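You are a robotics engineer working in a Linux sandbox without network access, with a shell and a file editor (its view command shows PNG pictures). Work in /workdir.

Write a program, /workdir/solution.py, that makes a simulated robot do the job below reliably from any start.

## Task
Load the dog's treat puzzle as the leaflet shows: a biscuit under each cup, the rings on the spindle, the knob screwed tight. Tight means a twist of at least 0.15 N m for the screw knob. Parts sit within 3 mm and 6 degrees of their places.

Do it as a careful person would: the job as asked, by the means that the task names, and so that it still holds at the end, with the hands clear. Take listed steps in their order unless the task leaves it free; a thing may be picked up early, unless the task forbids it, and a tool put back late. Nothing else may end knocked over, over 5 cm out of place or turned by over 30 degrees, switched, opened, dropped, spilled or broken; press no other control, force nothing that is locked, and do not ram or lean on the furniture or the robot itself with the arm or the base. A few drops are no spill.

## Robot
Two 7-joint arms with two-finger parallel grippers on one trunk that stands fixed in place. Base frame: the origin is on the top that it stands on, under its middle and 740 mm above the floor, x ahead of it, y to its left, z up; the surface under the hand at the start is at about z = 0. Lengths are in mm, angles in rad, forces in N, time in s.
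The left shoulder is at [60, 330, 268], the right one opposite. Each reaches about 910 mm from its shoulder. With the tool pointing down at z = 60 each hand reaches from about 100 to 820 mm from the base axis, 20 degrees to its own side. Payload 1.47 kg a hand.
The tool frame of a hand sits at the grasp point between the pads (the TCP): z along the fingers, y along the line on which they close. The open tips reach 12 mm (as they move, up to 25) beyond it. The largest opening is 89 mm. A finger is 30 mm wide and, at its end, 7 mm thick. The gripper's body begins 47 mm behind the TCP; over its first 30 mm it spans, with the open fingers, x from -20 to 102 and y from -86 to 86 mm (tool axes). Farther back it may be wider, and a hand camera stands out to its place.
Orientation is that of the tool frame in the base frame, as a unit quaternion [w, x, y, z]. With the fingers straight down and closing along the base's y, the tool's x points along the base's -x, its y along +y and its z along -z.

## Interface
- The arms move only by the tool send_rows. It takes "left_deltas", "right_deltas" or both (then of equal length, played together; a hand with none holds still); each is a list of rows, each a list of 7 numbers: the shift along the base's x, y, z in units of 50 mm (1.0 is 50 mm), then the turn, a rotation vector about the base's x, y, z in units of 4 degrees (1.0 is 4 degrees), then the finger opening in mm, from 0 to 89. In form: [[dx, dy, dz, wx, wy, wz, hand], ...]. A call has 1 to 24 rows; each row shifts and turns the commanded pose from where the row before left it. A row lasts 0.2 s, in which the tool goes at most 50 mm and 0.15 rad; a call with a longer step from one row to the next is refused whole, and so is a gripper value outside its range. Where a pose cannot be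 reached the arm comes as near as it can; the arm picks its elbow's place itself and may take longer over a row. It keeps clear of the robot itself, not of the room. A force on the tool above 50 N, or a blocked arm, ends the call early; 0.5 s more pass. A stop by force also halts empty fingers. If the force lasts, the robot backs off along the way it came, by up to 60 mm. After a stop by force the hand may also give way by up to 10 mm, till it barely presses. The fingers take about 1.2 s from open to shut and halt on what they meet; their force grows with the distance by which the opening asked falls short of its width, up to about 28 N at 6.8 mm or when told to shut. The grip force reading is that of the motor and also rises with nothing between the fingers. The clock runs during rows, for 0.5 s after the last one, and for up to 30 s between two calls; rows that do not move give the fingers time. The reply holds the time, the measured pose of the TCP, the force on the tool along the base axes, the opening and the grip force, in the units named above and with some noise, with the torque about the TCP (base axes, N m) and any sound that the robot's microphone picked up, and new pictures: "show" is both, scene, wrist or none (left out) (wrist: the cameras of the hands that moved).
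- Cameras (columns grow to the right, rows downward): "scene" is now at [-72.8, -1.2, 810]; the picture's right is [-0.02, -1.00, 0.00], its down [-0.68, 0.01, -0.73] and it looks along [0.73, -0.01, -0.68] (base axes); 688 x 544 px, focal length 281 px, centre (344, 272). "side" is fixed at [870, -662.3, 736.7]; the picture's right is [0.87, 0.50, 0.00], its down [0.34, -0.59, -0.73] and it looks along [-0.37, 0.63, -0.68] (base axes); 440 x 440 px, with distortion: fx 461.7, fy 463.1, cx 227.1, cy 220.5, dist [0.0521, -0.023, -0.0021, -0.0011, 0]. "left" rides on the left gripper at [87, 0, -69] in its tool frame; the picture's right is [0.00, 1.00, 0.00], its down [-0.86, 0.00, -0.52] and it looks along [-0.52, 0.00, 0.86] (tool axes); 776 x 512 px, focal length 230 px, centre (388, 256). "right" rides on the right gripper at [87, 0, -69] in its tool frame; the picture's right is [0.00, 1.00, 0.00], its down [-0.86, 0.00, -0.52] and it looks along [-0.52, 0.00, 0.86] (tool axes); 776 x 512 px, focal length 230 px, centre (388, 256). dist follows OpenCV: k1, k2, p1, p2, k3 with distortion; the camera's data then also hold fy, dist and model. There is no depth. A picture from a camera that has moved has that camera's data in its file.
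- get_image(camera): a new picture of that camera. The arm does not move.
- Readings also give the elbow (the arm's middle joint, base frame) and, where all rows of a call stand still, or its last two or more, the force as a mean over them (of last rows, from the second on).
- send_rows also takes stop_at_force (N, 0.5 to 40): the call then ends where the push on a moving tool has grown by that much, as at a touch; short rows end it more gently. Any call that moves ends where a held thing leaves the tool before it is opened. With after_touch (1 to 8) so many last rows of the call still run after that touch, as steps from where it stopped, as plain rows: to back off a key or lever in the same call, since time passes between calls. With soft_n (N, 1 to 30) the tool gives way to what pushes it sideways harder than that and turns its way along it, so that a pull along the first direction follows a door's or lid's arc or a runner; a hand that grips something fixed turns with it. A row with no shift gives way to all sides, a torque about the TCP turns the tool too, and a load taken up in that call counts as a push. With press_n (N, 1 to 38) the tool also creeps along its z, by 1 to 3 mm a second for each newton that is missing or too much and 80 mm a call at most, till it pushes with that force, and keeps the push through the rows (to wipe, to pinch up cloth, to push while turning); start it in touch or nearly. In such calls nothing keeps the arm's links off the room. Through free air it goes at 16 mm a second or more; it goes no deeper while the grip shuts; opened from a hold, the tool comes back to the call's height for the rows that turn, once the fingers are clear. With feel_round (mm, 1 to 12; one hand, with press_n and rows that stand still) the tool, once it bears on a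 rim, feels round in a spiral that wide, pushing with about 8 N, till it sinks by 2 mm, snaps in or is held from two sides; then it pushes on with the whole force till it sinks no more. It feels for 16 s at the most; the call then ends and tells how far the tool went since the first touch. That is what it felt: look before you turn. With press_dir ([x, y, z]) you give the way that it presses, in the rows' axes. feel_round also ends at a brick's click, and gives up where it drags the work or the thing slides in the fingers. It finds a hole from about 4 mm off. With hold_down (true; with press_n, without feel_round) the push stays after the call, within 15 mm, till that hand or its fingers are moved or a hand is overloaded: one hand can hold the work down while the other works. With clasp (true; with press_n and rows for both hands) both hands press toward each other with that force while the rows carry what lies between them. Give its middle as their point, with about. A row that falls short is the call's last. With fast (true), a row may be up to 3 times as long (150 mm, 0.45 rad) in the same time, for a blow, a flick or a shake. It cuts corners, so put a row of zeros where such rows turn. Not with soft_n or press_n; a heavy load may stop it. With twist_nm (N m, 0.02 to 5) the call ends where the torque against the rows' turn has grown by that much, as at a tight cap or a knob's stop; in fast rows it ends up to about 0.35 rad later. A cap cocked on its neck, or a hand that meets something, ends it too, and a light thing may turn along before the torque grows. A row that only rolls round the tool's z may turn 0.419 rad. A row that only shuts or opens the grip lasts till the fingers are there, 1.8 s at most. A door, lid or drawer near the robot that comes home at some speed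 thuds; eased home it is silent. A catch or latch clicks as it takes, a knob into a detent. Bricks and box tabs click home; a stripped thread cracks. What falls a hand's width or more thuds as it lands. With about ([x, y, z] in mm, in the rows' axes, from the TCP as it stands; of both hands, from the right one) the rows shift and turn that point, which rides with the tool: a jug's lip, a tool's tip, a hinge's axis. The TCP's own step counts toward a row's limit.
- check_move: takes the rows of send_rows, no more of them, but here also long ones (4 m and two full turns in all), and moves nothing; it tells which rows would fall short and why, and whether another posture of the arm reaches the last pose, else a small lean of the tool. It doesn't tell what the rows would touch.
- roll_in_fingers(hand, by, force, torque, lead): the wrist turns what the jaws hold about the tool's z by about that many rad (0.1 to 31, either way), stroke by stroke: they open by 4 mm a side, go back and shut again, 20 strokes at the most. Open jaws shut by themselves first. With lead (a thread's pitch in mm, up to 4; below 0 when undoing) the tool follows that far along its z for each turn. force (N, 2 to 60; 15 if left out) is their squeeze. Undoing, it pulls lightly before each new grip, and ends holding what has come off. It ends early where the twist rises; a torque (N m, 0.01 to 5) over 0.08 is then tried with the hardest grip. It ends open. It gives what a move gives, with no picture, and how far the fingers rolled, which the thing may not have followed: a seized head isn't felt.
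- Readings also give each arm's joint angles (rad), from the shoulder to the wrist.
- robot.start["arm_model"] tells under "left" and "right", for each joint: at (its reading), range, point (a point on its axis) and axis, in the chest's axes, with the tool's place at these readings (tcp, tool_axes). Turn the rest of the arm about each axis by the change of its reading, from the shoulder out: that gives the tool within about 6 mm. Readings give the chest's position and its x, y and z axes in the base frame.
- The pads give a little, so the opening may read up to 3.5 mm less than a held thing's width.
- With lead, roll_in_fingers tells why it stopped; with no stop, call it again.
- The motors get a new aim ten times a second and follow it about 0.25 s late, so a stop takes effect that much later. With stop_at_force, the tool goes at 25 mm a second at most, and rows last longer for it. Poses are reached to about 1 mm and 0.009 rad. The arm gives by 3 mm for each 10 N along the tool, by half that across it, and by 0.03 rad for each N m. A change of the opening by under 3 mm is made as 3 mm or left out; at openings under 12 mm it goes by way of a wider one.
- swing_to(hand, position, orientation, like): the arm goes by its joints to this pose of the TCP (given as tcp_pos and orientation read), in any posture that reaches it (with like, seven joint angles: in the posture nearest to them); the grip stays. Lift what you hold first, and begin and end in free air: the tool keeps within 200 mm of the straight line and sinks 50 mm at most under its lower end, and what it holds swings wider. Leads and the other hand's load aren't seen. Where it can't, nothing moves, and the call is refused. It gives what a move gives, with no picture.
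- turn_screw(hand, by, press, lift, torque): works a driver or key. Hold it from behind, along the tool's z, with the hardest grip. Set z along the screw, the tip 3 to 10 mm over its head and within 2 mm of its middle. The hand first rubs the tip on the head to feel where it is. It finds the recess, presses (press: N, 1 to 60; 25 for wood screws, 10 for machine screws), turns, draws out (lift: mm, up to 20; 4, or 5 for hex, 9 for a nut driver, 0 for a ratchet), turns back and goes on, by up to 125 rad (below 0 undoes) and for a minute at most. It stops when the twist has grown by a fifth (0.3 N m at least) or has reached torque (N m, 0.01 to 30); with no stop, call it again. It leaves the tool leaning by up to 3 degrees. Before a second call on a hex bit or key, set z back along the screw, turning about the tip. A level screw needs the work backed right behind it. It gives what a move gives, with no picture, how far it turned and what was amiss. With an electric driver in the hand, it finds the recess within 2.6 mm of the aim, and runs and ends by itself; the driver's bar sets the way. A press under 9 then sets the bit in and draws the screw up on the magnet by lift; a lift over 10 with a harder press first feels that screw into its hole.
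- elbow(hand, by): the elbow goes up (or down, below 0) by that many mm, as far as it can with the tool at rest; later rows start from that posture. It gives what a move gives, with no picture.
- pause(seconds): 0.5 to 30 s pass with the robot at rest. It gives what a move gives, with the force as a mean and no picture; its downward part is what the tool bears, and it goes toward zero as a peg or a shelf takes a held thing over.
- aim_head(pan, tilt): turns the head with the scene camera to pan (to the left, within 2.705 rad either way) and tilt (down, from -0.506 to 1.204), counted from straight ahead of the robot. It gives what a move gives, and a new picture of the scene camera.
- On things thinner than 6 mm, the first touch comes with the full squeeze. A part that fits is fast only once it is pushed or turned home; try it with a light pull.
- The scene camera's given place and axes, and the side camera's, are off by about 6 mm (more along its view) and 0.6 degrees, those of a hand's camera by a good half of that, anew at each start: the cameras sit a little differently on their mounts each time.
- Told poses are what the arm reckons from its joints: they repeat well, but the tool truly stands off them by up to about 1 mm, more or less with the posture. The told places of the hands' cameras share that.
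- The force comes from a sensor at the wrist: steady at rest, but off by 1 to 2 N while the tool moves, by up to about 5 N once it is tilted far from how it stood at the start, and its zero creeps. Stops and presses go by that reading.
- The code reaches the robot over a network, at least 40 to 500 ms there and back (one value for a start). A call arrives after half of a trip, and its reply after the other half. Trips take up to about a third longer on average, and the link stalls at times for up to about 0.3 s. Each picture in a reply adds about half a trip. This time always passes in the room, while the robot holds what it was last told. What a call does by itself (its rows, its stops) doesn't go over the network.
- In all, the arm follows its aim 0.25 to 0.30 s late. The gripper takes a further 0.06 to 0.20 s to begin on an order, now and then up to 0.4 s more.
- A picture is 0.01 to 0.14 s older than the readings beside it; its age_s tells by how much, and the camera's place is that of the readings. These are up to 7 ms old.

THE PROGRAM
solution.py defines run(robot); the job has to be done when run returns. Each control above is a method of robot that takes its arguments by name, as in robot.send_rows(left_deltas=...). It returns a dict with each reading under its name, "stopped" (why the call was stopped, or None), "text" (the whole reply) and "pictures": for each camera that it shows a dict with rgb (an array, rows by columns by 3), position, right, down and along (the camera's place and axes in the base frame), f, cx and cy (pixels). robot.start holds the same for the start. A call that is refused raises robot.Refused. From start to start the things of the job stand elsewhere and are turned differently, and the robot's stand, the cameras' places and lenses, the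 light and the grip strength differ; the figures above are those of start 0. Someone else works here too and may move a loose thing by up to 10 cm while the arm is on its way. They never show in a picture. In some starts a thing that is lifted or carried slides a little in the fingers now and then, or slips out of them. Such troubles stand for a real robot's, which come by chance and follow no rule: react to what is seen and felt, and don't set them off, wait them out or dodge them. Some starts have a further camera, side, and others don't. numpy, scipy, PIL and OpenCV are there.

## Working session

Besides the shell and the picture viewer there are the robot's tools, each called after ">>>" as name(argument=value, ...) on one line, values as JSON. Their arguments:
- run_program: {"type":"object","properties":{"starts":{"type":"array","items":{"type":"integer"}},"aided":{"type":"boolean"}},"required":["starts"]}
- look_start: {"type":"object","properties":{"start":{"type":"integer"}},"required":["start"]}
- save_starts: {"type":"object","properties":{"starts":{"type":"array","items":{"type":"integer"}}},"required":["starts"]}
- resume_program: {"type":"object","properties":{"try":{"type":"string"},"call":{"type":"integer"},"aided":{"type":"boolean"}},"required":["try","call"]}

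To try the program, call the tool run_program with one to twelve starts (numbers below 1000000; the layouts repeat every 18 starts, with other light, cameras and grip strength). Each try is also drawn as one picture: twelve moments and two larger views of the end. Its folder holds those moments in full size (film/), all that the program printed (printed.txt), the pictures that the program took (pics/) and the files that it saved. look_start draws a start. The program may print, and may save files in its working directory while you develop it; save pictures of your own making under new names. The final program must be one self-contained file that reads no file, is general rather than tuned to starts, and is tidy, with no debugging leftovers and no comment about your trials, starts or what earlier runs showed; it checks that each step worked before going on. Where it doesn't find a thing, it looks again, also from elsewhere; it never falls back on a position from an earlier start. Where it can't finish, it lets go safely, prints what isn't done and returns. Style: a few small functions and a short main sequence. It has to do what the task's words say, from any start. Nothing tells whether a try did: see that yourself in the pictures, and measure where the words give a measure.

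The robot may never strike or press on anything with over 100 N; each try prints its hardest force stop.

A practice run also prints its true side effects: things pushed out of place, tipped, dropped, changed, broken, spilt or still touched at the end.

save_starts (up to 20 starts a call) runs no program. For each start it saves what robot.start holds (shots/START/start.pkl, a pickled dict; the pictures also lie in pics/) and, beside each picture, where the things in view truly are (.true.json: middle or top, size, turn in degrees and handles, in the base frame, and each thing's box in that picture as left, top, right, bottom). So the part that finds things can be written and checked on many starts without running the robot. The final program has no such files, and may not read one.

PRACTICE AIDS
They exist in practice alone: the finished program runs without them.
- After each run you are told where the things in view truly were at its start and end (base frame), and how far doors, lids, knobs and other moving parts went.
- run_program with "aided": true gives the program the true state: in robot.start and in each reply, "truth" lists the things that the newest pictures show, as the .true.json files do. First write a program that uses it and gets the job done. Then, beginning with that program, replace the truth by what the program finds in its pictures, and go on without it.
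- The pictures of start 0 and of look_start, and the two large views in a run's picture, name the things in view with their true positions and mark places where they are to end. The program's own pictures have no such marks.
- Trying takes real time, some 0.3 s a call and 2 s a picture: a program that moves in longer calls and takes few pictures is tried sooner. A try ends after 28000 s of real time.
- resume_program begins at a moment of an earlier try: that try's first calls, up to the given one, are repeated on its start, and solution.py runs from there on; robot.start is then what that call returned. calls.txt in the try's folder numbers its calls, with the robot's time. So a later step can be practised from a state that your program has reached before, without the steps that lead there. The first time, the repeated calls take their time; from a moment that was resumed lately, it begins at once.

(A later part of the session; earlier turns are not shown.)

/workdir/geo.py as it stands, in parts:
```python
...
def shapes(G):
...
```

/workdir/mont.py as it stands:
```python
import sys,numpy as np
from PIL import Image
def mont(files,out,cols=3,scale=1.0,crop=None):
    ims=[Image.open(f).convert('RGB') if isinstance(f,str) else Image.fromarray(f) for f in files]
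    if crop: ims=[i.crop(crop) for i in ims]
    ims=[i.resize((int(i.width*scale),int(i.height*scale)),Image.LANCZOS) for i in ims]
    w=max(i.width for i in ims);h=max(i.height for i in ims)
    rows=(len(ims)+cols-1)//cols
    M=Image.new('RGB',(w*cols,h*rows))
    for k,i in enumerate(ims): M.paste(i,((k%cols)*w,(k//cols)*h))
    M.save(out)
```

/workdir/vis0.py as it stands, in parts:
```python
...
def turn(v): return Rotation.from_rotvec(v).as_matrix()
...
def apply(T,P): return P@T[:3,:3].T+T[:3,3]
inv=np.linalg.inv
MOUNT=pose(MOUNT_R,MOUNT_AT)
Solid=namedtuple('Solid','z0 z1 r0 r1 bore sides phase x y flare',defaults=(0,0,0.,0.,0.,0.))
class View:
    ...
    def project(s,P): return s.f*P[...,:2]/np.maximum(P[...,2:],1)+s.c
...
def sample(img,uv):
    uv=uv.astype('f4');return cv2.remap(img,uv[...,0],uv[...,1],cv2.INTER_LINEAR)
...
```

```bash
cd /workdir; grep -v -E " (over|open) " runs/005_start2/printed.txt | sed -e "s/'size': \[[^]]*\], //; s/'name': //; s/ M \[[^]]*\]//; s/'foot_top_z'.*//" | cut -c1-150 | sed -n '1,150p'
```

```text
2 shut t 25.0 [494.3, -379.3, 38.9] F [0.2, -0.1, 0.0] w 18.9 g 27.7
3 up t 28.1 [494.6, -379.4, 150.3] F [0.1, -0.1, -0.2] w 18.9 g 27.9
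4 hover t 32.8 [426.3, -157.5, 67.0] F [0.1, -0.1, 0.0] w 18.9 g 27.8
STOPPED stopped in row 4 (right hand): the force on the tool changed by as much as was asked; the commanded pose now lies on the row's line, as far al
  touch [426.2, -157.1, 55.8] [0.0, -0.4, 0.7] []
5 down t 35.9 [426.3, -157.0, 55.8] F [0.0, -0.3, 0.2] w 18.9 g 27.8
6 after t 40.1 [426.6, -157.7, 150.2] F [0.2, -0.4, 0.0] w 31.6 g 0.1
   -> {'marrow biscuit', 'centre': [427.0, -157.0, 31.0], 'yaw': 92.0, 'tilt': 0, 
seat [ 426.47386979 -156.8533412     0.        ]
9 shut t 53.3 [493.8, -328.9, 40.1] F [-0.1, 0.0, 0.2] w 17.6 g 16.7
10 up t 56.4 [493.1, -329.8, 150.4] F [0.0, -0.1, -0.1] w 17.6 g 17.3
11 hover t 61.4 [406.2, 37.8, 67.7] F [0.0, -0.1, -0.2] w 17.6 g 17.0
STOPPED stopped in row 4 (right hand): the force on the tool changed by as much as was asked; the commanded pose now lies on the row's line, as far al
  touch [406.5, 37.7, 56.8] [0.0, -0.4, 0.6] []
12 down t 64.5 [406.5, 37.9, 56.8] F [0.0, -0.2, 0.2] w 17.6 g 17.0
13 after t 69.5 [406.3, 38.4, 149.0] F [0.0, -0.2, -0.1] w 31.6 g 0.0
   -> {'marrow biscuit', 'centre': [405.0, 38.0, 31.0], 'yaw': 92.0, 'tilt': 0, 
seat [405.98629099  38.07295029   0.        ]
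16 shut t 82.5 [490.0, -277.7, 39.0] F [0.1, -0.2, 0.0] w 17.9 g 17.8
17 up t 85.6 [490.2, -277.3, 150.0] F [0.2, 0.0, -0.2] w 17.9 g 17.6
18 hover t 91.0 [508.8, -147.3, 66.3] F [0.2, -0.2, -0.1] w 17.9 g 17.7
STOPPED stopped in row 4 (right hand): the force on the tool changed by as much as was asked; the commanded pose now lies on the row's line, as far al
  touch [509.5, -147.2, 55.8] [0.2, -0.2, 0.4] []
19 down t 94.1 [509.6, -147.1, 55.8] F [0.4, -0.2, 0.1] w 17.9 g 17.4
20 after t 98.4 [509.2, -147.2, 149.9] F [0.3, -0.3, -0.1] w 32.0 g 0.2
   -> {'marrow biscuit', 'centre': [510.0, -147.0, 31.0], 'yaw': 92.0, 'tilt': 0, 
seat [ 510.01370901 -148.07295029    0.        ]
STOPPED stopped in row 6 (right hand): the force on the tool passed its limit at 50 N (the readings are from after the stop); the commanded pose is no
23 shut t 109.5 [506.3, -176.4, 54.0] F [-0.1, 1.3, 3.0] w 12.0 g 0.9
24 up t 112.5 [505.6, -177.4, 150.3] F [0.2, -0.2, 0.2] w 12.0 g 0.1
25 hover t 116.7 [489.7, 46.3, 66.9] F [0.3, -0.3, 0.1] w 12.0 g 0.0
STOPPED stopped in row 4 (right hand): the force on the tool changed by as much as was asked; the commanded pose now lies on the row's line, as far al
  touch [490.3, 46.9, 52.4] [1.0, 0.3, 0.3] []
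26 down t 120.0 [490.3, 46.8, 52.5] F [0.6, 0.1, 0.1] w 11.6 g 0.1
27 after t 124.4 [489.7, 46.3, 150.2] F [0.2, -0.4, 0.2] w 31.6 g 0.2
   -> {'marrow biscuit', 'centre': [406.0, 38.0, 31.0], 'yaw': 93.0, 'tilt': 0, 
seat [489.52613021  46.8533412    0.        ]
30 shut t 140.2 [451.1, 174.8, 59.4] F [-0.2, 0.0, 0.4] w 19.6 g 25.9
31 up t 143.1 [450.7, 174.1, 149.5] F [0.0, 0.0, -0.2] w 19.6 g 25.7
32 hover t 148.1 [428.0, -156.1, 99.5] F [-0.1, 0.0, -0.1] w 19.6 g 25.8
STOPPED stopped in row 7 (left hand): the force on the tool changed by as much as was asked; the commanded pose now lies on the row's line, as far alo
  touch [428.5, -155.8, 76.1] [1.8, 0.3, 0.8] []
33 down t 151.7 [428.5, -155.9, 76.2] F [2.3, 0.7, 0.5] w 19.6 g 25.0
34 after t 155.6 [427.8, -156.5, 150.3] F [0.0, 0.1, 0.2] w 30.4 g 0.0
   -> {'red puzzle cup', 'centre': [428.0, -156.0, 45.0], 'yaw': 91.0, 'tilt': 0, 
seat [ 426.47386979 -156.8533412     0.        ]
37 shut t 168.6 [449.3, 238.3, 60.1] F [-0.1, -0.1, 0.4] w 19.6 g 22.4
38 up t 171.4 [449.2, 238.9, 150.2] F [0.0, 0.4, -0.3] w 19.6 g 22.3
39 hover t 175.7 [405.0, 37.6, 100.1] F [-0.3, 0.1, 0.3] w 19.6 g 22.4
STOPPED stopped in row 7 (left hand): the force on the tool changed by as much as was asked; the commanded pose now lies on the row's line, as far alo
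  touch [405.3, 38.7, 76.8] [-0.1, 0.8, 1.2] []
40 down t 179.3 [405.3, 38.5, 76.8] F [-0.3, 2.6, 1.2] w 19.6 g 22.1
41 after t 183.6 [404.6, 37.6, 149.9] F [0.0, 0.3, 0.0] w 30.4 g 0.1
   -> {'yellow puzzle cup', 'centre': [406.0, 39.0, 45.0], 'yaw': 97.0, 'tilt': 0, 
seat [405.98629099  38.07295029   0.        ]
44 shut t 196.0 [449.7, 303.0, 60.2] F [-0.2, 0.2, 0.1] w 19.6 g 22.3
45 up t 198.8 [449.6, 302.8, 150.0] F [-0.3, -0.1, -0.1] w 19.6 g 22.3
46 hover t 204.4 [510.0, -149.2, 100.4] F [-0.3, 0.1, 0.3] w 19.6 g 22.1
STOPPED stopped in row 6 (left hand): the force on the tool changed by as much as was asked; the commanded pose now lies on the row's line, as far alo
  touch [510.4, -149.3, 84.5] [0.0, 0.2, 0.6] []
47 down t 207.8 [510.3, -149.4, 84.5] F [0.1, 0.2, 0.5] w 19.6 g 22.2
48 after t 211.8 [510.7, -149.5, 149.8] F [-0.2, 0.0, 0.3] w 30.4 g 0.0
   -> {'green puzzle cup', 'centre': [511.0, -149.0, 52.0], 'yaw': 97.0, 'tilt': 5, 
seat [ 510.01370901 -148.07295029    0.        ]
51 shut t 224.1 [447.5, 368.3, 59.9] F [-0.4, 0.0, 0.1] w 19.6 g 22.3
52 up t 227.0 [447.9, 368.0, 150.1] F [-0.5, 0.0, -0.1] w 19.6 g 22.0
53 hover t 231.8 [489.4, 47.4, 100.2] F [-0.6, 0.0, -0.2] w 19.6 g 22.1
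STOPPED stopped in row 6 (left hand): the force on the tool changed by as much as was asked; the commanded pose now lies on the row's line, as far alo
  touch [489.5, 48.2, 82.3] [-1.3, 2.1, 1.7] []
54 down t 235.2 [489.5, 48.1, 82.3] F [-1.4, 2.4, 1.6] w 19.6 g 22.4
55 after t 239.3 [489.2, 47.0, 150.5] F [-0.2, 0.1, 0.3] w 30.4 g 0.0
   -> {'blue puzzle cup', 'centre': [488.0, 49.0, 45.0], 'yaw': 96.0, 'tilt': 0, 
seat [489.52613021  46.8533412    0.        ]
58 shut t 253.8 [423.2, -398.1, 32.0] F [1.4, 0.1, 5.7] w 35.2 g 2.1
STOPPED stopped in row 3 (right hand): the held thing left the tool; the commanded pose is now the measured one
59 up t 256.4 [422.3, -397.3, 79.9] F [0.4, -0.1, -0.2] w 32.8 g 0.1
60 hover t 261.2 [458.2, -54.8, 122.0] F [0.5, -0.3, -0.2] w 32.8 g 0.0
STOPPED stopped in row 19 (right hand): the force on the tool changed by as much as was asked; the commanded pose now lies on the row's line, as far a
  touch [458.9, -54.2, 51.8] [0.3, -0.2, 0.4] []
61 down t 267.4 [458.8, -54.3, 51.8] F [0.6, 0.0, 0.3] w 32.8 g 0.3
62 after t 271.6 [458.2, -55.5, 149.8] F [0.6, -0.1, -0.2] w 54.0 g 0.1
   -> {'ring biscuit', 'centre': [420.0, -317.0, 10.0], 'yaw': 92.0, 'tilt': 0, 
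65 shut t 285.3 [525.8, 183.3, 28.9] F [-0.3, 0.2, 0.4] w 47.6 g 17.0
66 up t 288.4 [525.8, 183.0, 149.9] F [-0.3, 0.2, 0.1] w 47.6 g 17.2
67 hover t 292.8 [458.3, -55.6, 120.7] F [-0.3, 0.0, 0.2] w 47.6 g 17.4
STOPPED stopped in row 3 (left hand): the force on the tool changed by as much as was asked; the commanded pose now lies on the row's line, as far alo
  touch [458.4, -55.6, 115.8] [-0.2, 0.2, 1.0] []
68 down t 295.6 [458.4, -55.6, 115.8] F [-0.4, 0.2, 0.6] w 47.6 g 17.9
clock: 305.8
left_tcp_pos: [460.9, -51.9, 51.4]
left_orientation: [0.003, 0.999, -0.047, 0.0]
left_contact_force: [-0.7, -0.1, 1.3]
left_mean force: [-1.26, 0.64, 4.75]
left_moment: [0.03, -0.07, 0.0]
left_width: 49.7
left_grasp_force: 27.6
left_joint angles: [0.513, 0.525, 0.269, 1.888, -0.188, 0.7
STOPPED stopped in row 1 (left hand): the force on the tool changed by as much as was asked; the commanded pose now lies on the row's line, as far alo
  touch [460.9, -51.8, 51.4] [-0.7, 0.0, 1.1] []
69 down t 308.3 [460.9, -51.9, 51.4] F [-0.6, 0.1, 1.0] w 49.7 g 28.2
70 after t 312.6 [460.9, -51.7, 149.5] F [-0.1, 0.2, 0.3] w 61.6 g 0.1
   -> {'chew ring', 'centre': [461.0, -52.0, 33.0], 'yaw': 90.0, 'tilt': 0, 
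73 shut t 327.2 [418.5, -317.5, 29.5] F [0.6, 0.0, 0.5] w 40.4 g 24.9
74 up t 330.5 [419.0, -318.0, 149.6] F [0.4, 0.0, -0.2] w 40.4 g 25.0
75 hover t 336.3 [457.0, -54.9, 121.8] F [0.3, 0.0, -0.2] w 40.4 g 24.2
STOPPED stopped in row 4 (right hand): the force on the tool changed by as much as was asked; the commanded pose now lies on the row's line, as far al
  touch [457.4, -54.5, 116.6] [0.4, 0.3, 0.1] []
76 down t 339.1 [456.5, -55.0, 116.4] F [0.3, 0.1, 0.1] w 40.0 g 24.7
clock: 344.6
left_tcp_pos: [451.0, 328.6, 199.3]
left_orientation: [0.004, 0.999, -0.047, 0.0]
left_contact_force: [-0.3, -0.1, 0.6]
left_mean force: [-0.23, 0.0, 0.54]
left_moment: [0.01, -0.05, 0.0]
left_width: 61.6
left_grasp_force: 0.0
left_joint angles: [0.059, -0.229, -0.058, 2.368, -0.005, 1.
STOPPED stopped in row 1 (right hand): the force on the tool changed by as much as was asked; the commanded pose now lies on the row's line, as far al
  touch [458.5, -53.2, 64.4] [0.2, -0.1, 0.3] []
77 down t 347.1 [458.5, -53.1, 64.4] F [0.4, -0.2, 0.2] w 40.0 g 24.8
78 after t 351.3 [458.1, -53.3, 149.4] F [0.4, 0.0, 0.0] w 54.0 g 0.1
   -> {'ring biscuit', 'centre': [460.0, -53.0, 45.0], 'yaw': 92.0, 'tilt': 0, 
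81 shut t 367.2 [526.4, 265.3, 28.3] F [-0.3, -0.2, 0.5] w 47.6 g 17.2
82 up t 370.3 [526.1, 265.7, 149.3] F [-0.2, -0.1, 0.2] w 47.6 g 17.3
83 hover t 375.0 [458.5, -55.5, 120.3] F [-0.2, 0.0, 0.2] w 47.6 g 17.1
STOPPED stopped in row 4 (left hand): the force on the tool changed by as much as was asked; the commanded pose now lies on the row's line, as far alo
  touch [458.1, -55.2, 115.1] [-0.8, 0.4, 1.3] []
84 down t 377.8 [458.2, -55.3, 115.1] F [-0.8, 0.1, 0.8] w 47.6 g 17.3
clock: 388.7
left_tcp_pos: [459.9, -50.5, 98.2]
left_orientation: [0.009, 0.999, -0.04, -0.001]
left_contact_force: [-0.6, 0.0, 0.4]
left_mean force: [-1.54, 0.02, 7.06]
left_moment: [-0.01, -0.09, 0.01]
left_width: 49.7
left_grasp_force: 27.4
left_joint angles: [0.531, 0.428, 0.248, 1.883, -0.12, 0
  touch [460.0, -51.2, 84.1] [-0.5, -0.1, 0.4] []
85 down t 391.5 [460.0, -51.2, 84.1] F [-0.6, -0.2, 0.5] w 49.7 g 27.6
86 after t 395.6 [459.7, -51.1, 149.9] F [-0.6, -0.4, 0.7] w 61.6 g 0.1
   -> {'chew ring', 'centre': [460.0, -51.0, 57.0], 'yaw': 91.0, 'tilt': 0, 
89 shut t 411.5 [526.4, 351.4, 32.1] F [-0.4, -0.3, 0.9] w 34.8 g 27.5
90 up t 414.6 [526.1, 351.8, 151.1] F [-0.7, -0.3, 0.1] w 34.8 g 27.3
91 hover t 419.8 [458.7, -54.9, 124.3] F [-0.4, -0.5, 0.1] w 34.8 g 27.5
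STOPPED stopped in row 4 (left hand): the force on the tool changed by as much as was asked; the commanded pose now lies on the row's line, as far alo
  touch [459.0, -55.3, 119.0] [-0.8, 0.0, 1.1] []
92 down t 422.6 [457.8, -55.2, 118.8] F [-0.3, -0.3, 0.5] w 34.8 g 27.7
['clock: 445.2', 'left_tcp_pos: [458.8, -56.4, 115.9]', 'left_orientation: [-0.001, 0.886, -0.464, 0.0]', 'left_contact_force: [-0.6, -0.3, 0.6]', 'le
93 rolled t 446.4 [458.8, -56.4, 115.9] F [-0.6, -0.3, 0.6] w 0.0 g 21.6
{'screw knob', 'centre': [456.0, -94.0, 37.0], 'yaw': 179.0, 'tilt': 150, 
```

```bash
cd /workdir; python3 -c "
from mont import *
import pickle
def im(i):
    r=pickle.load(open(f'runs/005_start2/s{i:02d}.pkl','rb')); return list(r['pictures'].values())[0]['rgb']
mont([im(i) for i in (4,39,53,67,75,91)],'view/a.png',3,1.3,(190,130,590,480))
"; grep -o "'[^']*\(sound\|heard\|thud\|click\)[^']*'" runs/005_start2/printed.txt | head; grep "strokes" runs/005_start2/printed.txt | head -1 | cut -c 1-700
```

```text
['clock: 445.2', 'left_tcp_pos: [458.8, -56.4, 115.9]', 'left_orientation: [-0.001, 0.886, -0.464, 0.0]', 'left_contact_force: [-0.6, -0.3, 0.6]', 'left_mean force: [-0.44, -0.4, 0.62]', 'left_moment: [0.04, -0.1, 0.01]', 'left_width: 0.0', 'left_grasp_force: 21.4', 'left_joint angles: [0.557, 0.417, 0.239, 1.838, -0.124, 0.904, -0.112]', 'left_elbow: [194.0, 232.0, 515.0]', 'head pan, tilt: [0.019, 0.948]', 'stops so far: 1, the hardest at 50 N', 'fingers rolled: 3.316', 'strokes: 2', 'stopped: the grip shut on nothing'] ['stopped', 'text', 'clock', 'left_tcp_pos', 'left_orientation', 'left_contact_force', 'left_mean force', 'left_moment', 'left_width', 'left_grasp_force', 'left_joint angle
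```

View /workdir/view/a.png

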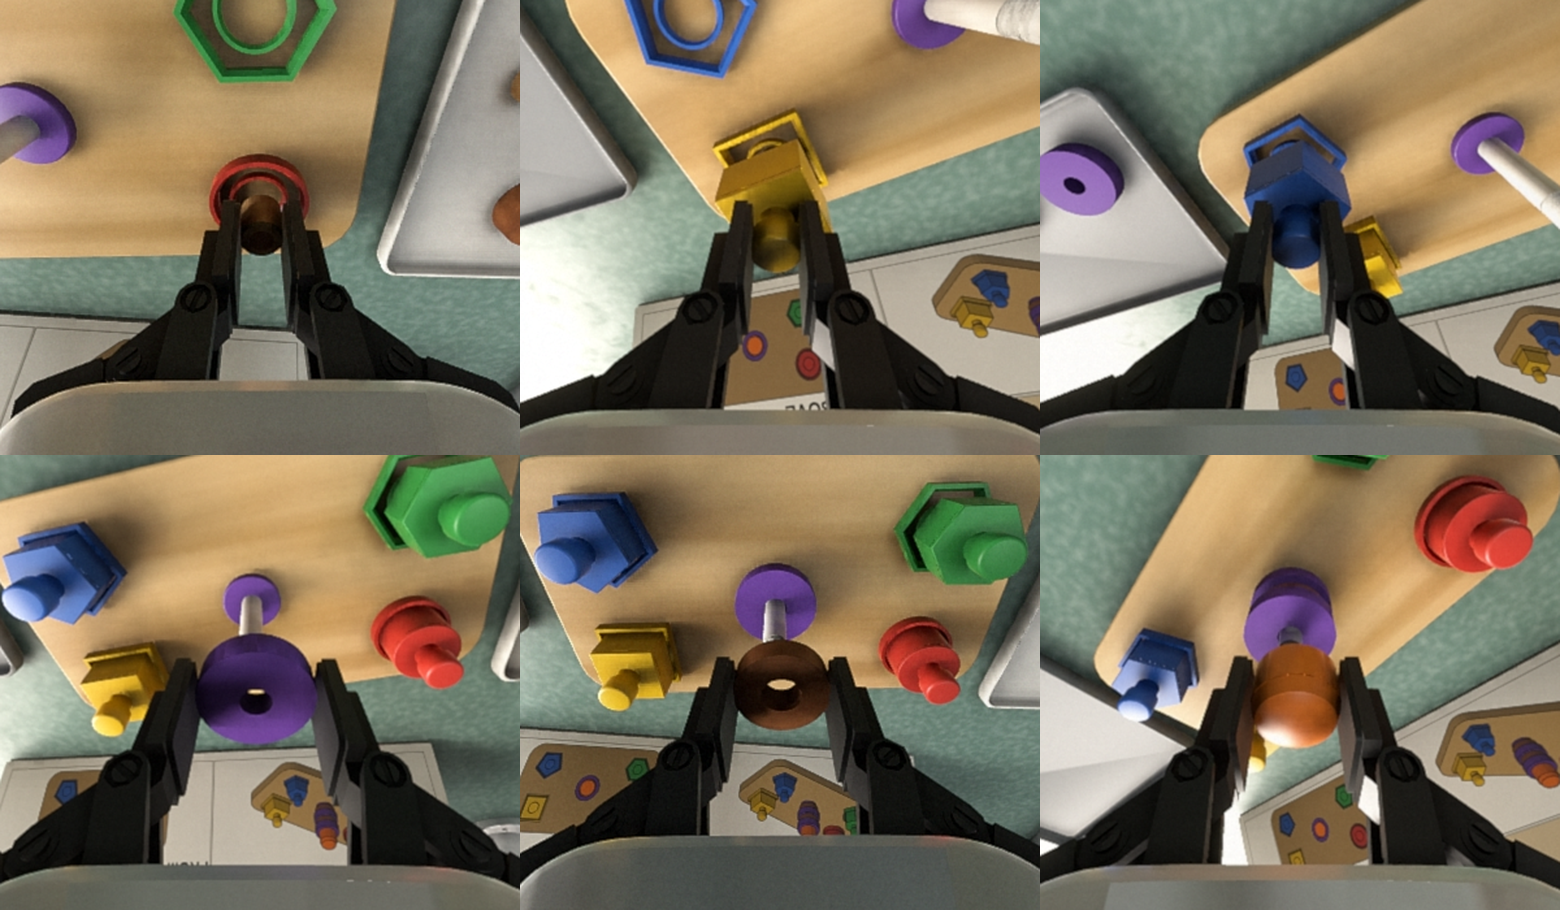

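```bash
cd /workdir; cat > colstat.py <<'E'
from vis0 import *
import json,collections
D=collections.defaultdict(list)
for s in range(36):
    st=pickle.load(open(f'shots/{s}/start.pkl','rb'))
    for c in ('left','right'):
        v=View(st['pictures'][c]);hsv=cv2.cvtColor(cv2.GaussianBlur(v.rgb,(0,0),1).astype('f4')/255,cv2.COLOR_RGB2HSV)
        for t in json.load(open(f'shots/{s}/pics/000_{c}.true.json'))['things']:
            p=np.array(t['centre']);n=t['name'];R=turn([0,0,np.radians(t['yaw'])])
            if n in('chew ring','ring biscuit'): pts=[p+[14*np.cos(a),14*np.sin(a),6] for a in np.arange(8)*.785]
            elif n=='puzzle board': pts=[np.r_[p[:2],21]+R@[x,y,0] for x in(-50,50,-138,138) for y in(-60,0,60)]
            elif n=='treat tray': pts=[np.r_[p[:2],4]+R@[x,y,0] for x in(-95,0,95) for y in(0,)]
            elif n in('leaflet','parts tray'): continue
            else: pts=[p+[x,y,0] for x in(-3,3) for y in(-3,3)]
            uv=v.project(apply(inv(v.told),np.array(pts)))
            if uv.min()<3 or uv[:,0].max()>770 or uv[:,1].max()>295: continue
            h=sample(hsv,uv[None])[0];h[:,0]=(h[:,0]+60)%360-60
            D[n].append(np.median(h,0))
        uv=v.project(apply(inv(v.told),np.array([[x,y,0.] for x in (370,380,680) for y in(200,300,-280)])))
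        uv=uv[(uv.min(1)>3)&(uv[:,0]<770)&(uv[:,1]<295)]
        if len(uv): D['table'].append(np.median(sample(hsv,uv[None])[0],0))
np.set_printoptions(precision=2,suppress=True,linewidth=200)
for n,a in D.items():
    a=np.array(a);print(f'{n:18}',len(a),*[np.percentile(a[:,i],[0,5,50,95,100]) for i in range(3)])
E
python3 colstat.py
```

```text
marrow biscuit     268 [24.73 28.94 32.   34.41 38.02] [0.26 0.4  0.51 0.58 0.62] [0.43 0.52 0.64 0.84 0.93]
red puzzle cup     71 [-1.63  1.76  3.76  5.21  5.75] [0.54 0.64 0.73 0.83 0.86] [0.32 0.38 0.64 0.88 0.9 ]
yellow puzzle cup  70 [31.4  39.95 45.7  50.99 56.16] [0.56 0.71 0.85 0.93 0.98] [0.34 0.44 0.7  0.93 0.99]
green puzzle cup   67 [ 67.08 118.91 127.21 136.17 139.36] [0.42 0.51 0.61 0.7  0.73] [0.21 0.23 0.42 0.63 0.82]
blue puzzle cup    56 [217.59 218.05 219.34 221.17 221.63] [0.54 0.61 0.74 0.83 0.86] [0.28 0.3  0.52 0.78 0.87]
ring biscuit       139 [19.61 20.33 22.43 23.76 24.67] [0.26 0.39 0.58 0.64 0.66] [0.4  0.45 0.54 0.74 0.79]
chew ring          137 [255.48 257.37 266.04 271.84 276.13] [0.33 0.47 0.54 0.58 0.6 ] [0.34 0.48 0.7  0.93 0.99]
screw knob         68 [22.72 23.09 25.5  28.93 30.9 ] [0.5  0.6  0.78 0.83 0.86] [0.38 0.52 0.78 0.99 1.  ]
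treat tray         49 [  0.    15.84  51.87 201.44 222.32] [0.   0.   0.05 0.1  0.13] [0.68 0.74 0.86 1.   1.  ]
table              72 [ 37.24 119.51 156.92 183.48 185.63] [0.   0.08 0.16 0.23 0.27] [0.44 0.51 0.7  0.96 1.  ]
puzzle board       32 [32.89 34.14 36.88 41.69 48.73] [0.31 0.32 0.41 0.47 0.48] [0.55 0.61 0.84 0.98 1.  ]
```

```bash
mkdir -p /workdir/src; cd /workdir; cat > src/a_vision.py <<'E'
"""Loads the dog's treat puzzle in the order of its leaflet.

Every part is found by fitting its shape to the pictures of the hand cameras,
set down under force control, and looked at again before the next step begins.
Poses are 4 x 4 matrices in the base frame; lengths are in mm, angles in rad.
"""
from collections import namedtuple
from dataclasses import dataclass
from functools import lru_cache

import cv2
import numpy as np
from numpy import pi, radians
from numpy.linalg import inv, norm
from scipy.optimize import least_squares
from scipy.spatial.transform import Rotation


class Trouble(Exception):
    """A step did not work."""


# ---------------------------------------------------------------- poses

def pose(shift=(0, 0, 0), turn=(0, 0, 0)):
    T = np.eye(4)
    T[:3, :3] = Rotation.from_rotvec(turn).as_matrix()
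    T[:3, 3] = shift
    return T


def nudged(T, shift=(0, 0, 0), turn=(0, 0, 0)):
    """T, turned about its own origin and shifted, both in the base's axes."""
    moved = pose(turn=turn) @ T
    moved[:3, 3] = T[:3, 3] + shift
    return moved


def between(A, B):
    """The shift and the turn that nudge A to B."""
    turn = Rotation.from_matrix(B[:3, :3] @ A[:3, :3].T).as_rotvec()
    return B[:3, 3] - A[:3, 3], turn


def apply(T, points):
    return np.asarray(points) @ T[:3, :3].T + T[:3, 3]


def unit(v):
    return v / (norm(v, axis=-1, keepdims=True) + 1e-9)


def wrap(angle, period=2 * pi):
    return (angle + period / 2) % period - period / 2


def grid(*axes):
    return np.stack(np.meshgrid(*axes), -1).reshape(-1, len(axes)).astype(float)


def span(half, step):
    return np.arange(-half, half + step / 2, step)


# ---------------------------------------------------------------- the puzzle

# An upright prism or cone, round if it has no sides. r0 and r1 are its inner
# radius at the foot and at the top; its bore widens upward by flare.
Solid = namedtuple("Solid", "colour z0 z1 r0 r1 bore flare sides phase x y",
                   defaults=(0, 0, 0, 0, 0, 0))
Seat = namedtuple("Seat", "sides phase x y")
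# width: between the jaws; hold: the height of the finger tips on the part.
Kind = namedtuple("Kind", "shape height width hold")

BOARD_TOP, SPINDLE_FOOT, SPINDLE_TOP = 20.6, 26.5, 91.1
SEATS = {"red": Seat(0, 0, -98, 42), "yellow": Seat(4, 0, 98, 42),
         "green": Seat(6, pi / 6, -98, -42), "blue": Seat(5, -pi / 2, 98, -42)}


def seat_shape(colour):
    seat = SEATS[colour]
    return (Solid(colour, BOARD_TOP, BOARD_TOP + 8, 24.25, 24.25, 20.2, 1.7, *seat),
            Solid(colour, BOARD_TOP, BOARD_TOP + 5, 14.6, 14.6, 11.6, 1.0, 0, 0, seat.x, seat.y))


def cup_shape(colour):
    return (Solid(colour, 0, 27.9, 19.4, 19.4, 0, 0, *SEATS[colour][:2]),
            Solid(colour, 27.9, 47.9, 7.3, 8.8))


KINDS = {
    "board": Kind(sum(map(seat_shape, SEATS), ()) + (
        Solid(None, BOARD_TOP, SPINDLE_FOOT, 17.8, 17.8),
        Solid(None, SPINDLE_FOOT, SPINDLE_TOP, 6, 6)), SPINDLE_TOP, 0, 0),
    "marrow biscuit": Kind((Solid("tan", 0.8, 18.8, 10, 10), Solid(None, 18.8, 19.6, 9, 8.6),
                            Solid(None, 0.2, 19.8, 5.4, 5.4)), 20, 20, 10.5),
    "ring biscuit": Kind((Solid("brown", 0.2, 11.5, 21, 21, 8.6),), 12, 42, 2),
    "chew ring": Kind((Solid("purple", 0, 11.9, 24.55, 24.55, 6.6),), 12, 50, 2),
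    "screw knob": Kind((Solid("orange", 0, 17.2, 17.6, 17.8),
                        Solid("orange", 17.2, 23.9, 16, 15)), 28, 36, 3),
    **{f"{colour} cup": Kind(cup_shape(colour), 48, 20, 31) for colour in SEATS},
}

# The range of hue, in degrees, and the least saturation of each colour.
COLOURS = {"red": (-14, 12, 0.4), "brown": (12, 29, 0.33), "orange": (14, 37, 0.5),
           "tan": (12, 41, 0.27), "yellow": (35, 62, 0.58), "green": (95, 148, 0.36),
           "blue": (205, 236, 0.38), "purple": (244, 290, 0.27)}


@dataclass(eq=False)
class Thing:
    kind: str
    T: np.ndarray

    @property
    def shape(self):
        return KINDS[self.kind].shape

    @property
    def middle(self):
        return apply(self.T, (0, 0, KINDS[self.kind].height / 2))


def contains(solid, points, margin=0.1):
    x, y = points[..., 0] - solid.x, points[..., 1] - solid.y
    r = np.hypot(x, y)
    if solid.sides:
        r *= np.cos(wrap(np.arctan2(y, x) - solid.phase, 2 * pi / solid.sides))
    z = points[..., 2]
    up = (z - solid.z0) / (solid.z1 - solid.z0)
    inner = solid.bore + solid.flare * up + margin if solid.bore else -1
    return ((z > solid.z0 + margin) & (z < solid.z1 - margin)
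            & (r > inner) & (r < solid.r0 + (solid.r1 - solid.r0) * up - margin))


def level(angles):
    return np.stack([np.cos(angles), np.sin(angles), np.zeros_like(angles)], -1)


def rim(solid, radius, z, pitch):
    """Points along one level edge of a solid, and the edge's direction there."""
    if solid.sides:
        half = pi / solid.sides
        count = max(1, int(2 * radius * np.tan(half) / pitch))
        angles = solid.phase + np.repeat(np.arange(solid.sides), count) * 2 * half
        along = np.tile(np.linspace(-1, 1, count + 2)[1:-1], solid.sides) * np.tan(half)
    else:
        angles = np.linspace(0, 2 * pi, max(6, int(2 * pi * radius / pitch)), endpoint=False)
        along = 0 * angles
    ways = level(angles + pi / 2)
    return radius * (level(angles) + along[:, None] * ways) + (solid.x, solid.y, z), ways


@lru_cache(None)
def rims(shape):
    found = []
    for s in shape:
        found += [rim(s, s.r0, s.z0, 2), rim(s, s.r1, s.z1, 2)]
        if s.bore:
            found += [rim(s, s.bore, s.z0, 2), rim(s, s.bore + s.flare, s.z1, 2)]
    return found


def flanks(solid, eye):
    """Points along a solid's upright edges, or along its outline as seen from eye."""
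    axis = np.array([solid.x, solid.y, 0])
    if solid.sides:
        half = pi / solid.sides
        outs = level(solid.phase + (2 * np.arange(solid.sides) + 1) * half) / np.cos(half)
    else:
        x, y, z = eye - axis
        radius = solid.r0 + (solid.r1 - solid.r0) * (z - solid.z0) / (solid.z1 - solid.z0)
        spread = np.arccos(np.clip(radius / (np.hypot(x, y) + 1e-9), -1, 1))
        outs = level(np.arctan2(y, x) + np.array([spread, -spread]))
    up = np.linspace(0, 1, int((solid.z1 - solid.z0) / 2) + 2)[1:-1, None]
    for out in outs:
        foot = axis + solid.r0 * out + (0, 0, solid.z0)
        rise = (solid.r1 - solid.r0) * out + (0, 0, solid.z1 - solid.z0)
        yield foot + up * rise, np.ones_like(up) * unit(rise)


def edges(shape, eye):
    found = rims(shape) + [edge for solid in shape for edge in flanks(solid, eye)]
    return np.vstack([p for p, _ in found]), np.vstack([w for _, w in found])


@lru_cache(None)
def flesh(shape):
    """Points well inside the shape, by the colour that they show."""
    points = {}
    for s in shape:
        if s.colour:
            radius = (s.r0 + s.bore + s.flare / 2) / 2 if s.bore else 0.6 * s.r0
            ups = (0.2, 0.8) if s.z1 - s.z0 > 15 else (0.6,)
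            for up in ups:
                points.setdefault(s.colour, []).append(
                    rim(s, radius, s.z0 + up * (s.z1 - s.z0), 14)[0])
    return {colour: np.vstack(p) for colour, p in points.items()}


# ---------------------------------------------------------------- the gripper

MOUNT = pose((86.6, 0, -68.6), (0, -0.5436, 0)) @ pose(turn=(0, 0, pi / 2))


def tip(opening):
    """How far the finger tips reach beyond the TCP: they swing on 55 mm links."""
    return np.sqrt(55 ** 2 - (opening / 2 - 9) ** 2) - 30


def finger_boxes(opening):
    """Low and high corners, in the tool frame, of boxes round the fingers."""
    end, y = tip(opening), opening / 2
    boxes = [((-19, -y - 30, -60), (19, y + 30, end - 37))]
    for thick, back in ((7, 0), (14, 14)):
        boxes += [((-15, y, end - 37), (15, y + thick, end - back)),
                  ((-15, -y - thick, end - 37), (15, -y, end - back))]
    return np.array(boxes, float)


# ---------------------------------------------------------------- seeing

def lookup(image, pixels):
    """The image's values at an array of pixels; zero outside of it."""
    flat = pixels.reshape(-1, 2).astype(np.float32)
    rows = np.resize(flat, (len(flat) // 4096 + 1, min(4096, len(flat) + 1), 2))
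    values = cv2.remap(image, rows, None, cv2.INTER_LINEAR)
    channels = image.shape[2:]
    return values.reshape(-1, *channels)[:len(flat)].reshape(*pixels.shape[:-1], *channels)


def colour_maps(rgb):
    hsv = cv2.cvtColor(cv2.GaussianBlur(rgb.astype(np.float32) / 255, (0, 0), 1), cv2.COLOR_RGB2HSV)
    maps = {}
    for colour, (low, high, least) in COLOURS.items():
        off = np.abs(wrap(hsv[..., 0] - (low + high) / 2, 360)) - (high - low) / 2
        match = np.clip(0.5 - off / 4, 0, 1) * np.clip(0.5 + (hsv[..., 1] - least) / 0.12, 0, 1)
        maps[colour] = cv2.GaussianBlur(match.astype(np.float32), (0, 0), 1)
    return maps


def gradients(rgb):
    """Colour slopes in linear light, where blur does not move an edge."""
    light = cv2.GaussianBlur((rgb.astype(np.float32) / 255) ** 2.2, (0, 0), 0.6)
    around = cv2.GaussianBlur(light.mean(2), (0, 0), 6)[..., None] + 0.01
    gain = 0.2 / around ** 0.6
    return cv2.Scharr(light, -1, 1, 0) * gain, cv2.Scharr(light, -1, 0, 1) * gain


class View:
    """A picture of a hand camera, ready for matching shapes."""

    def __init__(self, picture, opening, camera_error):
        self.told = pose(picture["position"])
        axes = np.array([picture["right"], picture["down"], picture["along"]]).T
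        self.told[:3, :3] = Rotation.from_matrix(axes).as_matrix()
        self.camera = self.told @ camera_error
        self.tool = self.told @ inv(MOUNT)
        self.opening = opening
        self.f = picture["f"]
        self.centre = np.array([picture["cx"], picture["cy"]]) - 0.5
        self.colours = colour_maps(picture["rgb"])
        self.gx, self.gy = gradients(picture["rgb"])
        self.ridges = [self.ridge_map(k * pi / 8) for k in range(8)]

    def ridge_map(self, angle):
        """Where there is an edge across this direction, give or take a pixel."""
        along, across = (self.gx * np.float32(np.cos(a)) + self.gy * np.float32(np.sin(a))
                         for a in (angle, angle + pi / 2))
        strength = np.clip(norm(along, axis=2) - 0.7 * norm(across, axis=2), 0, 1)
        return cv2.GaussianBlur(cv2.dilate(strength, np.ones((3, 3))), (0, 0), 1)

    def project(self, points, camera=None):
        seen = apply(inv(self.camera if camera is None else camera), points)
        return self.f * seen[..., :2] / np.maximum(seen[..., 2:], 1) + self.centre

    def sees(self, points, things=()):
        """Which points lie in the picture, hidden by neither the hand nor the things."""
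        eye = self.camera[:3, 3]
        pixels = self.project(points)
        clear = ((pixels > 4) & (pixels < self.centre * (2, 1.58) - 4)).all(1)
        start, end = apply(inv(self.tool), eye), apply(inv(self.tool), points)
        for low, high in finger_boxes(self.opening):
            a, b = ((corner - start) / (end - start + 1e-9) for corner in (low - 0.8, high + 0.8))
            clear &= np.minimum(a, b).max(1) > np.minimum(np.maximum(a, b).min(1), 1)
        for thing in things:
            local = apply(inv(thing.T), points)
            rays = unit(apply(inv(thing.T), eye) - local)
            for s in thing.shape:
                size = np.hypot(1.25 * max(s.r0, s.r1), (s.z1 - s.z0) / 2)
                gap = (s.x, s.y, (s.z0 + s.z1) / 2) - local
                ahead = (gap * rays).sum(1)
                near = np.flatnonzero(clear & (norm(gap - ahead[:, None] * rays, axis=1) < size))
                steps = np.maximum(ahead[near, None] - size, 0.5) + np.arange(0, 2 * size, 0.9)
                marched = local[near, None] + steps[..., None] * rays[near, None]
                clear[near[contains(s, marched).any(1)]] = False
        return clear

    def outline(self, thing, others=()):
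        """The thing's visible edge points, and the edges' normals in the picture."""
        points, ways = edges(thing.shape, apply(inv(thing.T), self.camera[:3, 3]))
        ahead, points = apply(thing.T, points + 0.1 * ways), apply(thing.T, points)
        shown = self.sees(points, [thing, *others])
        ways = unit(self.project(ahead[shown]) - self.project(points[shown]))
        return points[shown], ways[:, ::-1] * (-1, 1)

    def nearest_edges(self, pixels, normals, reach):
        """How far along each normal the picture's edge lies, and its strength."""
        steps = span(reach + 0.5, 0.5)
        slope = 0
        for aside in (-1, 0, 1):
            line = pixels + aside * normals[:, ::-1] * (1, -1)
            line = line[:, None] + steps[:, None] * normals[:, None]
            slope = slope + (lookup(self.gx, line) * normals[:, None, :1]
                             + lookup(self.gy, line) * normals[:, None, 1:]) / 3
        slope = norm(slope, axis=2)
        before, here, after = slope[:, :-2], slope[:, 1:-1], slope[:, 2:]
        peaks = ((here >= before) & (here > after)) * here * np.exp(-(steps[1:-1] / reach) ** 2)
        best = np.arange(len(pixels)), peaks.argmax(1)
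        bend = np.minimum(before[best] - 2 * here[best] + after[best], -1e-6)
        offsets = steps[1:-1][best[1]] + np.clip((before[best] - after[best]) / bend / 4, -0.5, 0.5)
        return offsets, np.minimum(here[best], 1) * (peaks[best] > 0)

    def colour_match(self, thing, shifts, others=None):
        """The share of the thing that shows its colour, for each shift of it."""
        total, count = np.zeros(len(shifts)), 0.5
        for colour, points in flesh(thing.shape).items():
            points = apply(thing.T, points)
            if others is not None:
                points = points[self.sees(points, others)]
            total += lookup(self.colours[colour], self.project(points + shifts[:, None])).sum(1)
            count += len(points)
        return total / count

    def edge_match(self, thing, shifts, others=()):
        """The share of the thing's edges that the picture shows, for each shift of it."""
        points, normals = self.outline(thing, others)
        bins = np.round(np.arctan2(normals[:, 1], normals[:, 0]) * 8 / pi).astype(int) % 8
        pixels = self.project(points + shifts[:, None])
        total = sum(lookup(self.ridges[k], pixels[:, bins == k]).sum(1) for k in range(8))
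        return total / (len(points) + 10)

    def likeness(self, thing, others=()):
        """From 0 to 1: how well the picture bears out the thing at its exact pose."""
        points, normals = self.outline(thing, others)
        offsets, strength = self.nearest_edges(self.project(points), normals, 2)
        sharp = (np.minimum(2 * strength, 1) * np.exp(-(offsets / 1.2) ** 2)).sum() / (len(points) + 10)
        return sharp * min(1, self.colour_match(thing, np.zeros((1, 3)), others)[0] / 0.7)


def fit(views, thing, slack, others=(), axes=np.eye(3), reaches=(4, 3, 3, 2, 2, 2, 1.5, 1.5, 1.5)):
    """The thing, moved so that its edges lie on those of the pictures.

    slack is how far it may well be from its pose: three shifts and three turns
    in degrees, along the given axes.
    """
    basis = np.kron(np.eye(2), axes)
    prior = basis @ np.diag(1 / np.r_[slack[:3], radians(slack[3:])] ** 2) @ basis.T
    fitted = Thing(thing.kind, thing.T)
    for reach in reaches:
        normal, pull = prior.copy(), prior @ np.concatenate(between(fitted.T, thing.T))
        for view in views:
            points, normals = view.outline(fitted, others)
            pixels = view.project(points)
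            offsets, strength = view.nearest_edges(pixels, normals, reach)
            slopes = np.stack([((view.project(points + 0.01 * e) - pixels) * normals).sum(1) * 100
                               for e in np.eye(3)], 1)
            slopes = np.hstack([slopes, np.cross(points - fitted.T[:3, 3], slopes)])
            weights = (strength / (1 + (offsets / (0.45 * reach)) ** 2)) ** 2
            normal += slopes.T @ (slopes * weights[:, None])
            pull += slopes.T @ (offsets * weights)
        change = 1.3 * np.linalg.solve(normal, pull)
        fitted.T = nudged(fitted.T, change[:3], change[3:])
    return fitted


def candidates(view, kind, poses, shifts, others=None, count=1, apart=8):
    """The best matches of a kind among all these poses, each under all these shifts."""
    scored = []
    for T in poses:
        colour = view.colour_match(Thing(kind, T), shifts, others)
        likely = np.flatnonzero(colour > 0.35)
        patches = np.round(shifts[likely] / 50)
        for patch in np.unique(patches, axis=0):
            among = likely[(patches == patch).all(1)]
            middle = shifts[among].mean(0)
            score = colour[among] * view.edge_match(
                Thing(kind, nudged(T, middle)), shifts[among] - middle, others or ())
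            scored.append((score.max(), Thing(kind, nudged(T, shifts[among[score.argmax()]]))))
    best = []
    for _, thing in sorted(scored, key=lambda entry: -entry[0]):
        if len(best) < count and all(norm(thing.middle - b.middle) >= apart for b in best):
            best.append(thing)
    return best


def search_board(view, around):
    """The board's pose in one picture, with no trust in the camera's place, or None."""
    turns = [pose((*around[:2], 0), (0, 0, yaw)) for yaw in np.arange(0, 2 * pi, radians(4))]
    for rough in candidates(view, "board", turns, grid(span(200, 5), span(200, 5), [0])):
        turns = [nudged(rough.T, turn=(0, 0, yaw)) for yaw in radians(span(3, 1))]
        for board in candidates(view, "board", turns, grid(span(4, 1), span(4, 1), span(10, 2))):
            return fit([view], board, (10, 10, 10, 1, 1, 3))
E
cat > t_board.py <<'E'
import sys,time,json,pickle;sys.path.insert(0,'src')
from a_vision import *
np.set_printoptions(precision=2,suppress=True,linewidth=200)
print(MOUNT)
for s in range(0,18,2):
    st=pickle.load(open(f'shots/{s}/start.pkl','rb'))
    B=[t for t in json.load(open(f'shots/{s}/pics/000_side.true.json'))['things'] if t['name']=='puzzle board'][0]
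    for c in ('left','right'):
        t0=time.time();v=View(st['pictures'][c],89,np.eye(4));t1=time.time()
        b=search_board(v,(500,-50))
        if b is None: print(s,c,None);continue
        d,r=between(pose((*B['centre'][:2],0),(0,0,radians(B['yaw']))),b.T)
        print(s,c,d,np.degrees(r),round(v.likeness(b),2),round(t1-t0,2),round(time.time()-t1,1))
E
python3 t_board.py
```

```text
[[  0.    -0.86  -0.52  86.6 ]
 [  1.     0.     0.     0.  ]
 [  0.    -0.52   0.86 -68.6 ]
 [  0.     0.     0.     1.  ]]
0 left None
0 right None
2 left [0.94 1.29 0.13] [ 0.35  0.14 -0.42] 0.7 0.16 2.3
2 right [ 8.79  3.81 -7.25] [-0.13 -0.39  0.05] 0.62 0.15 2.4
4 left None
4 right [ 3.64 -4.18  4.62] [-0.05 -0.44 -0.19] 0.39 0.15 1.7
6 left [ 0.68  0.35 -2.51] [-0.07  0.46 -0.63] 0.44 0.16 2.0
6 right [-1.9   2.75  4.37] [-0.16 -0.36 -0.13] 0.55 0.16 2.0
8 left [ 3.62  1.24 -3.39] [-0.49 -0.28  0.21] 0.42 0.16 1.7
8 right None
10 left None
10 right [ 2.97 -0.05 -8.93] [ 0.05  0.08 -0.06] 0.64 0.17 1.8
12 left [-0.73  4.31 -1.58] [0.06 0.   0.21] 0.75 0.16 2.6
12 right [ 3.01 -3.02 -4.14] [-1.12 -0.2  -0.11] 0.35 0.16 1.8
14 left [-1.81  2.21 -4.62] [-0.35  0.37  0.39] 0.53 0.16 2.2
14 right [1.74 4.39 1.66] [-0.92  0.43  0.09] 0.58 0.16 2.5
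16 left [6.11 0.81 1.97] [ 0.59  0.23 -0.07] 0.58 0.16 2.2
16 right [-2.41 -7.6  -5.18] [-0.69 -0.37 -0.07] 0.46 0.16 1.9
```

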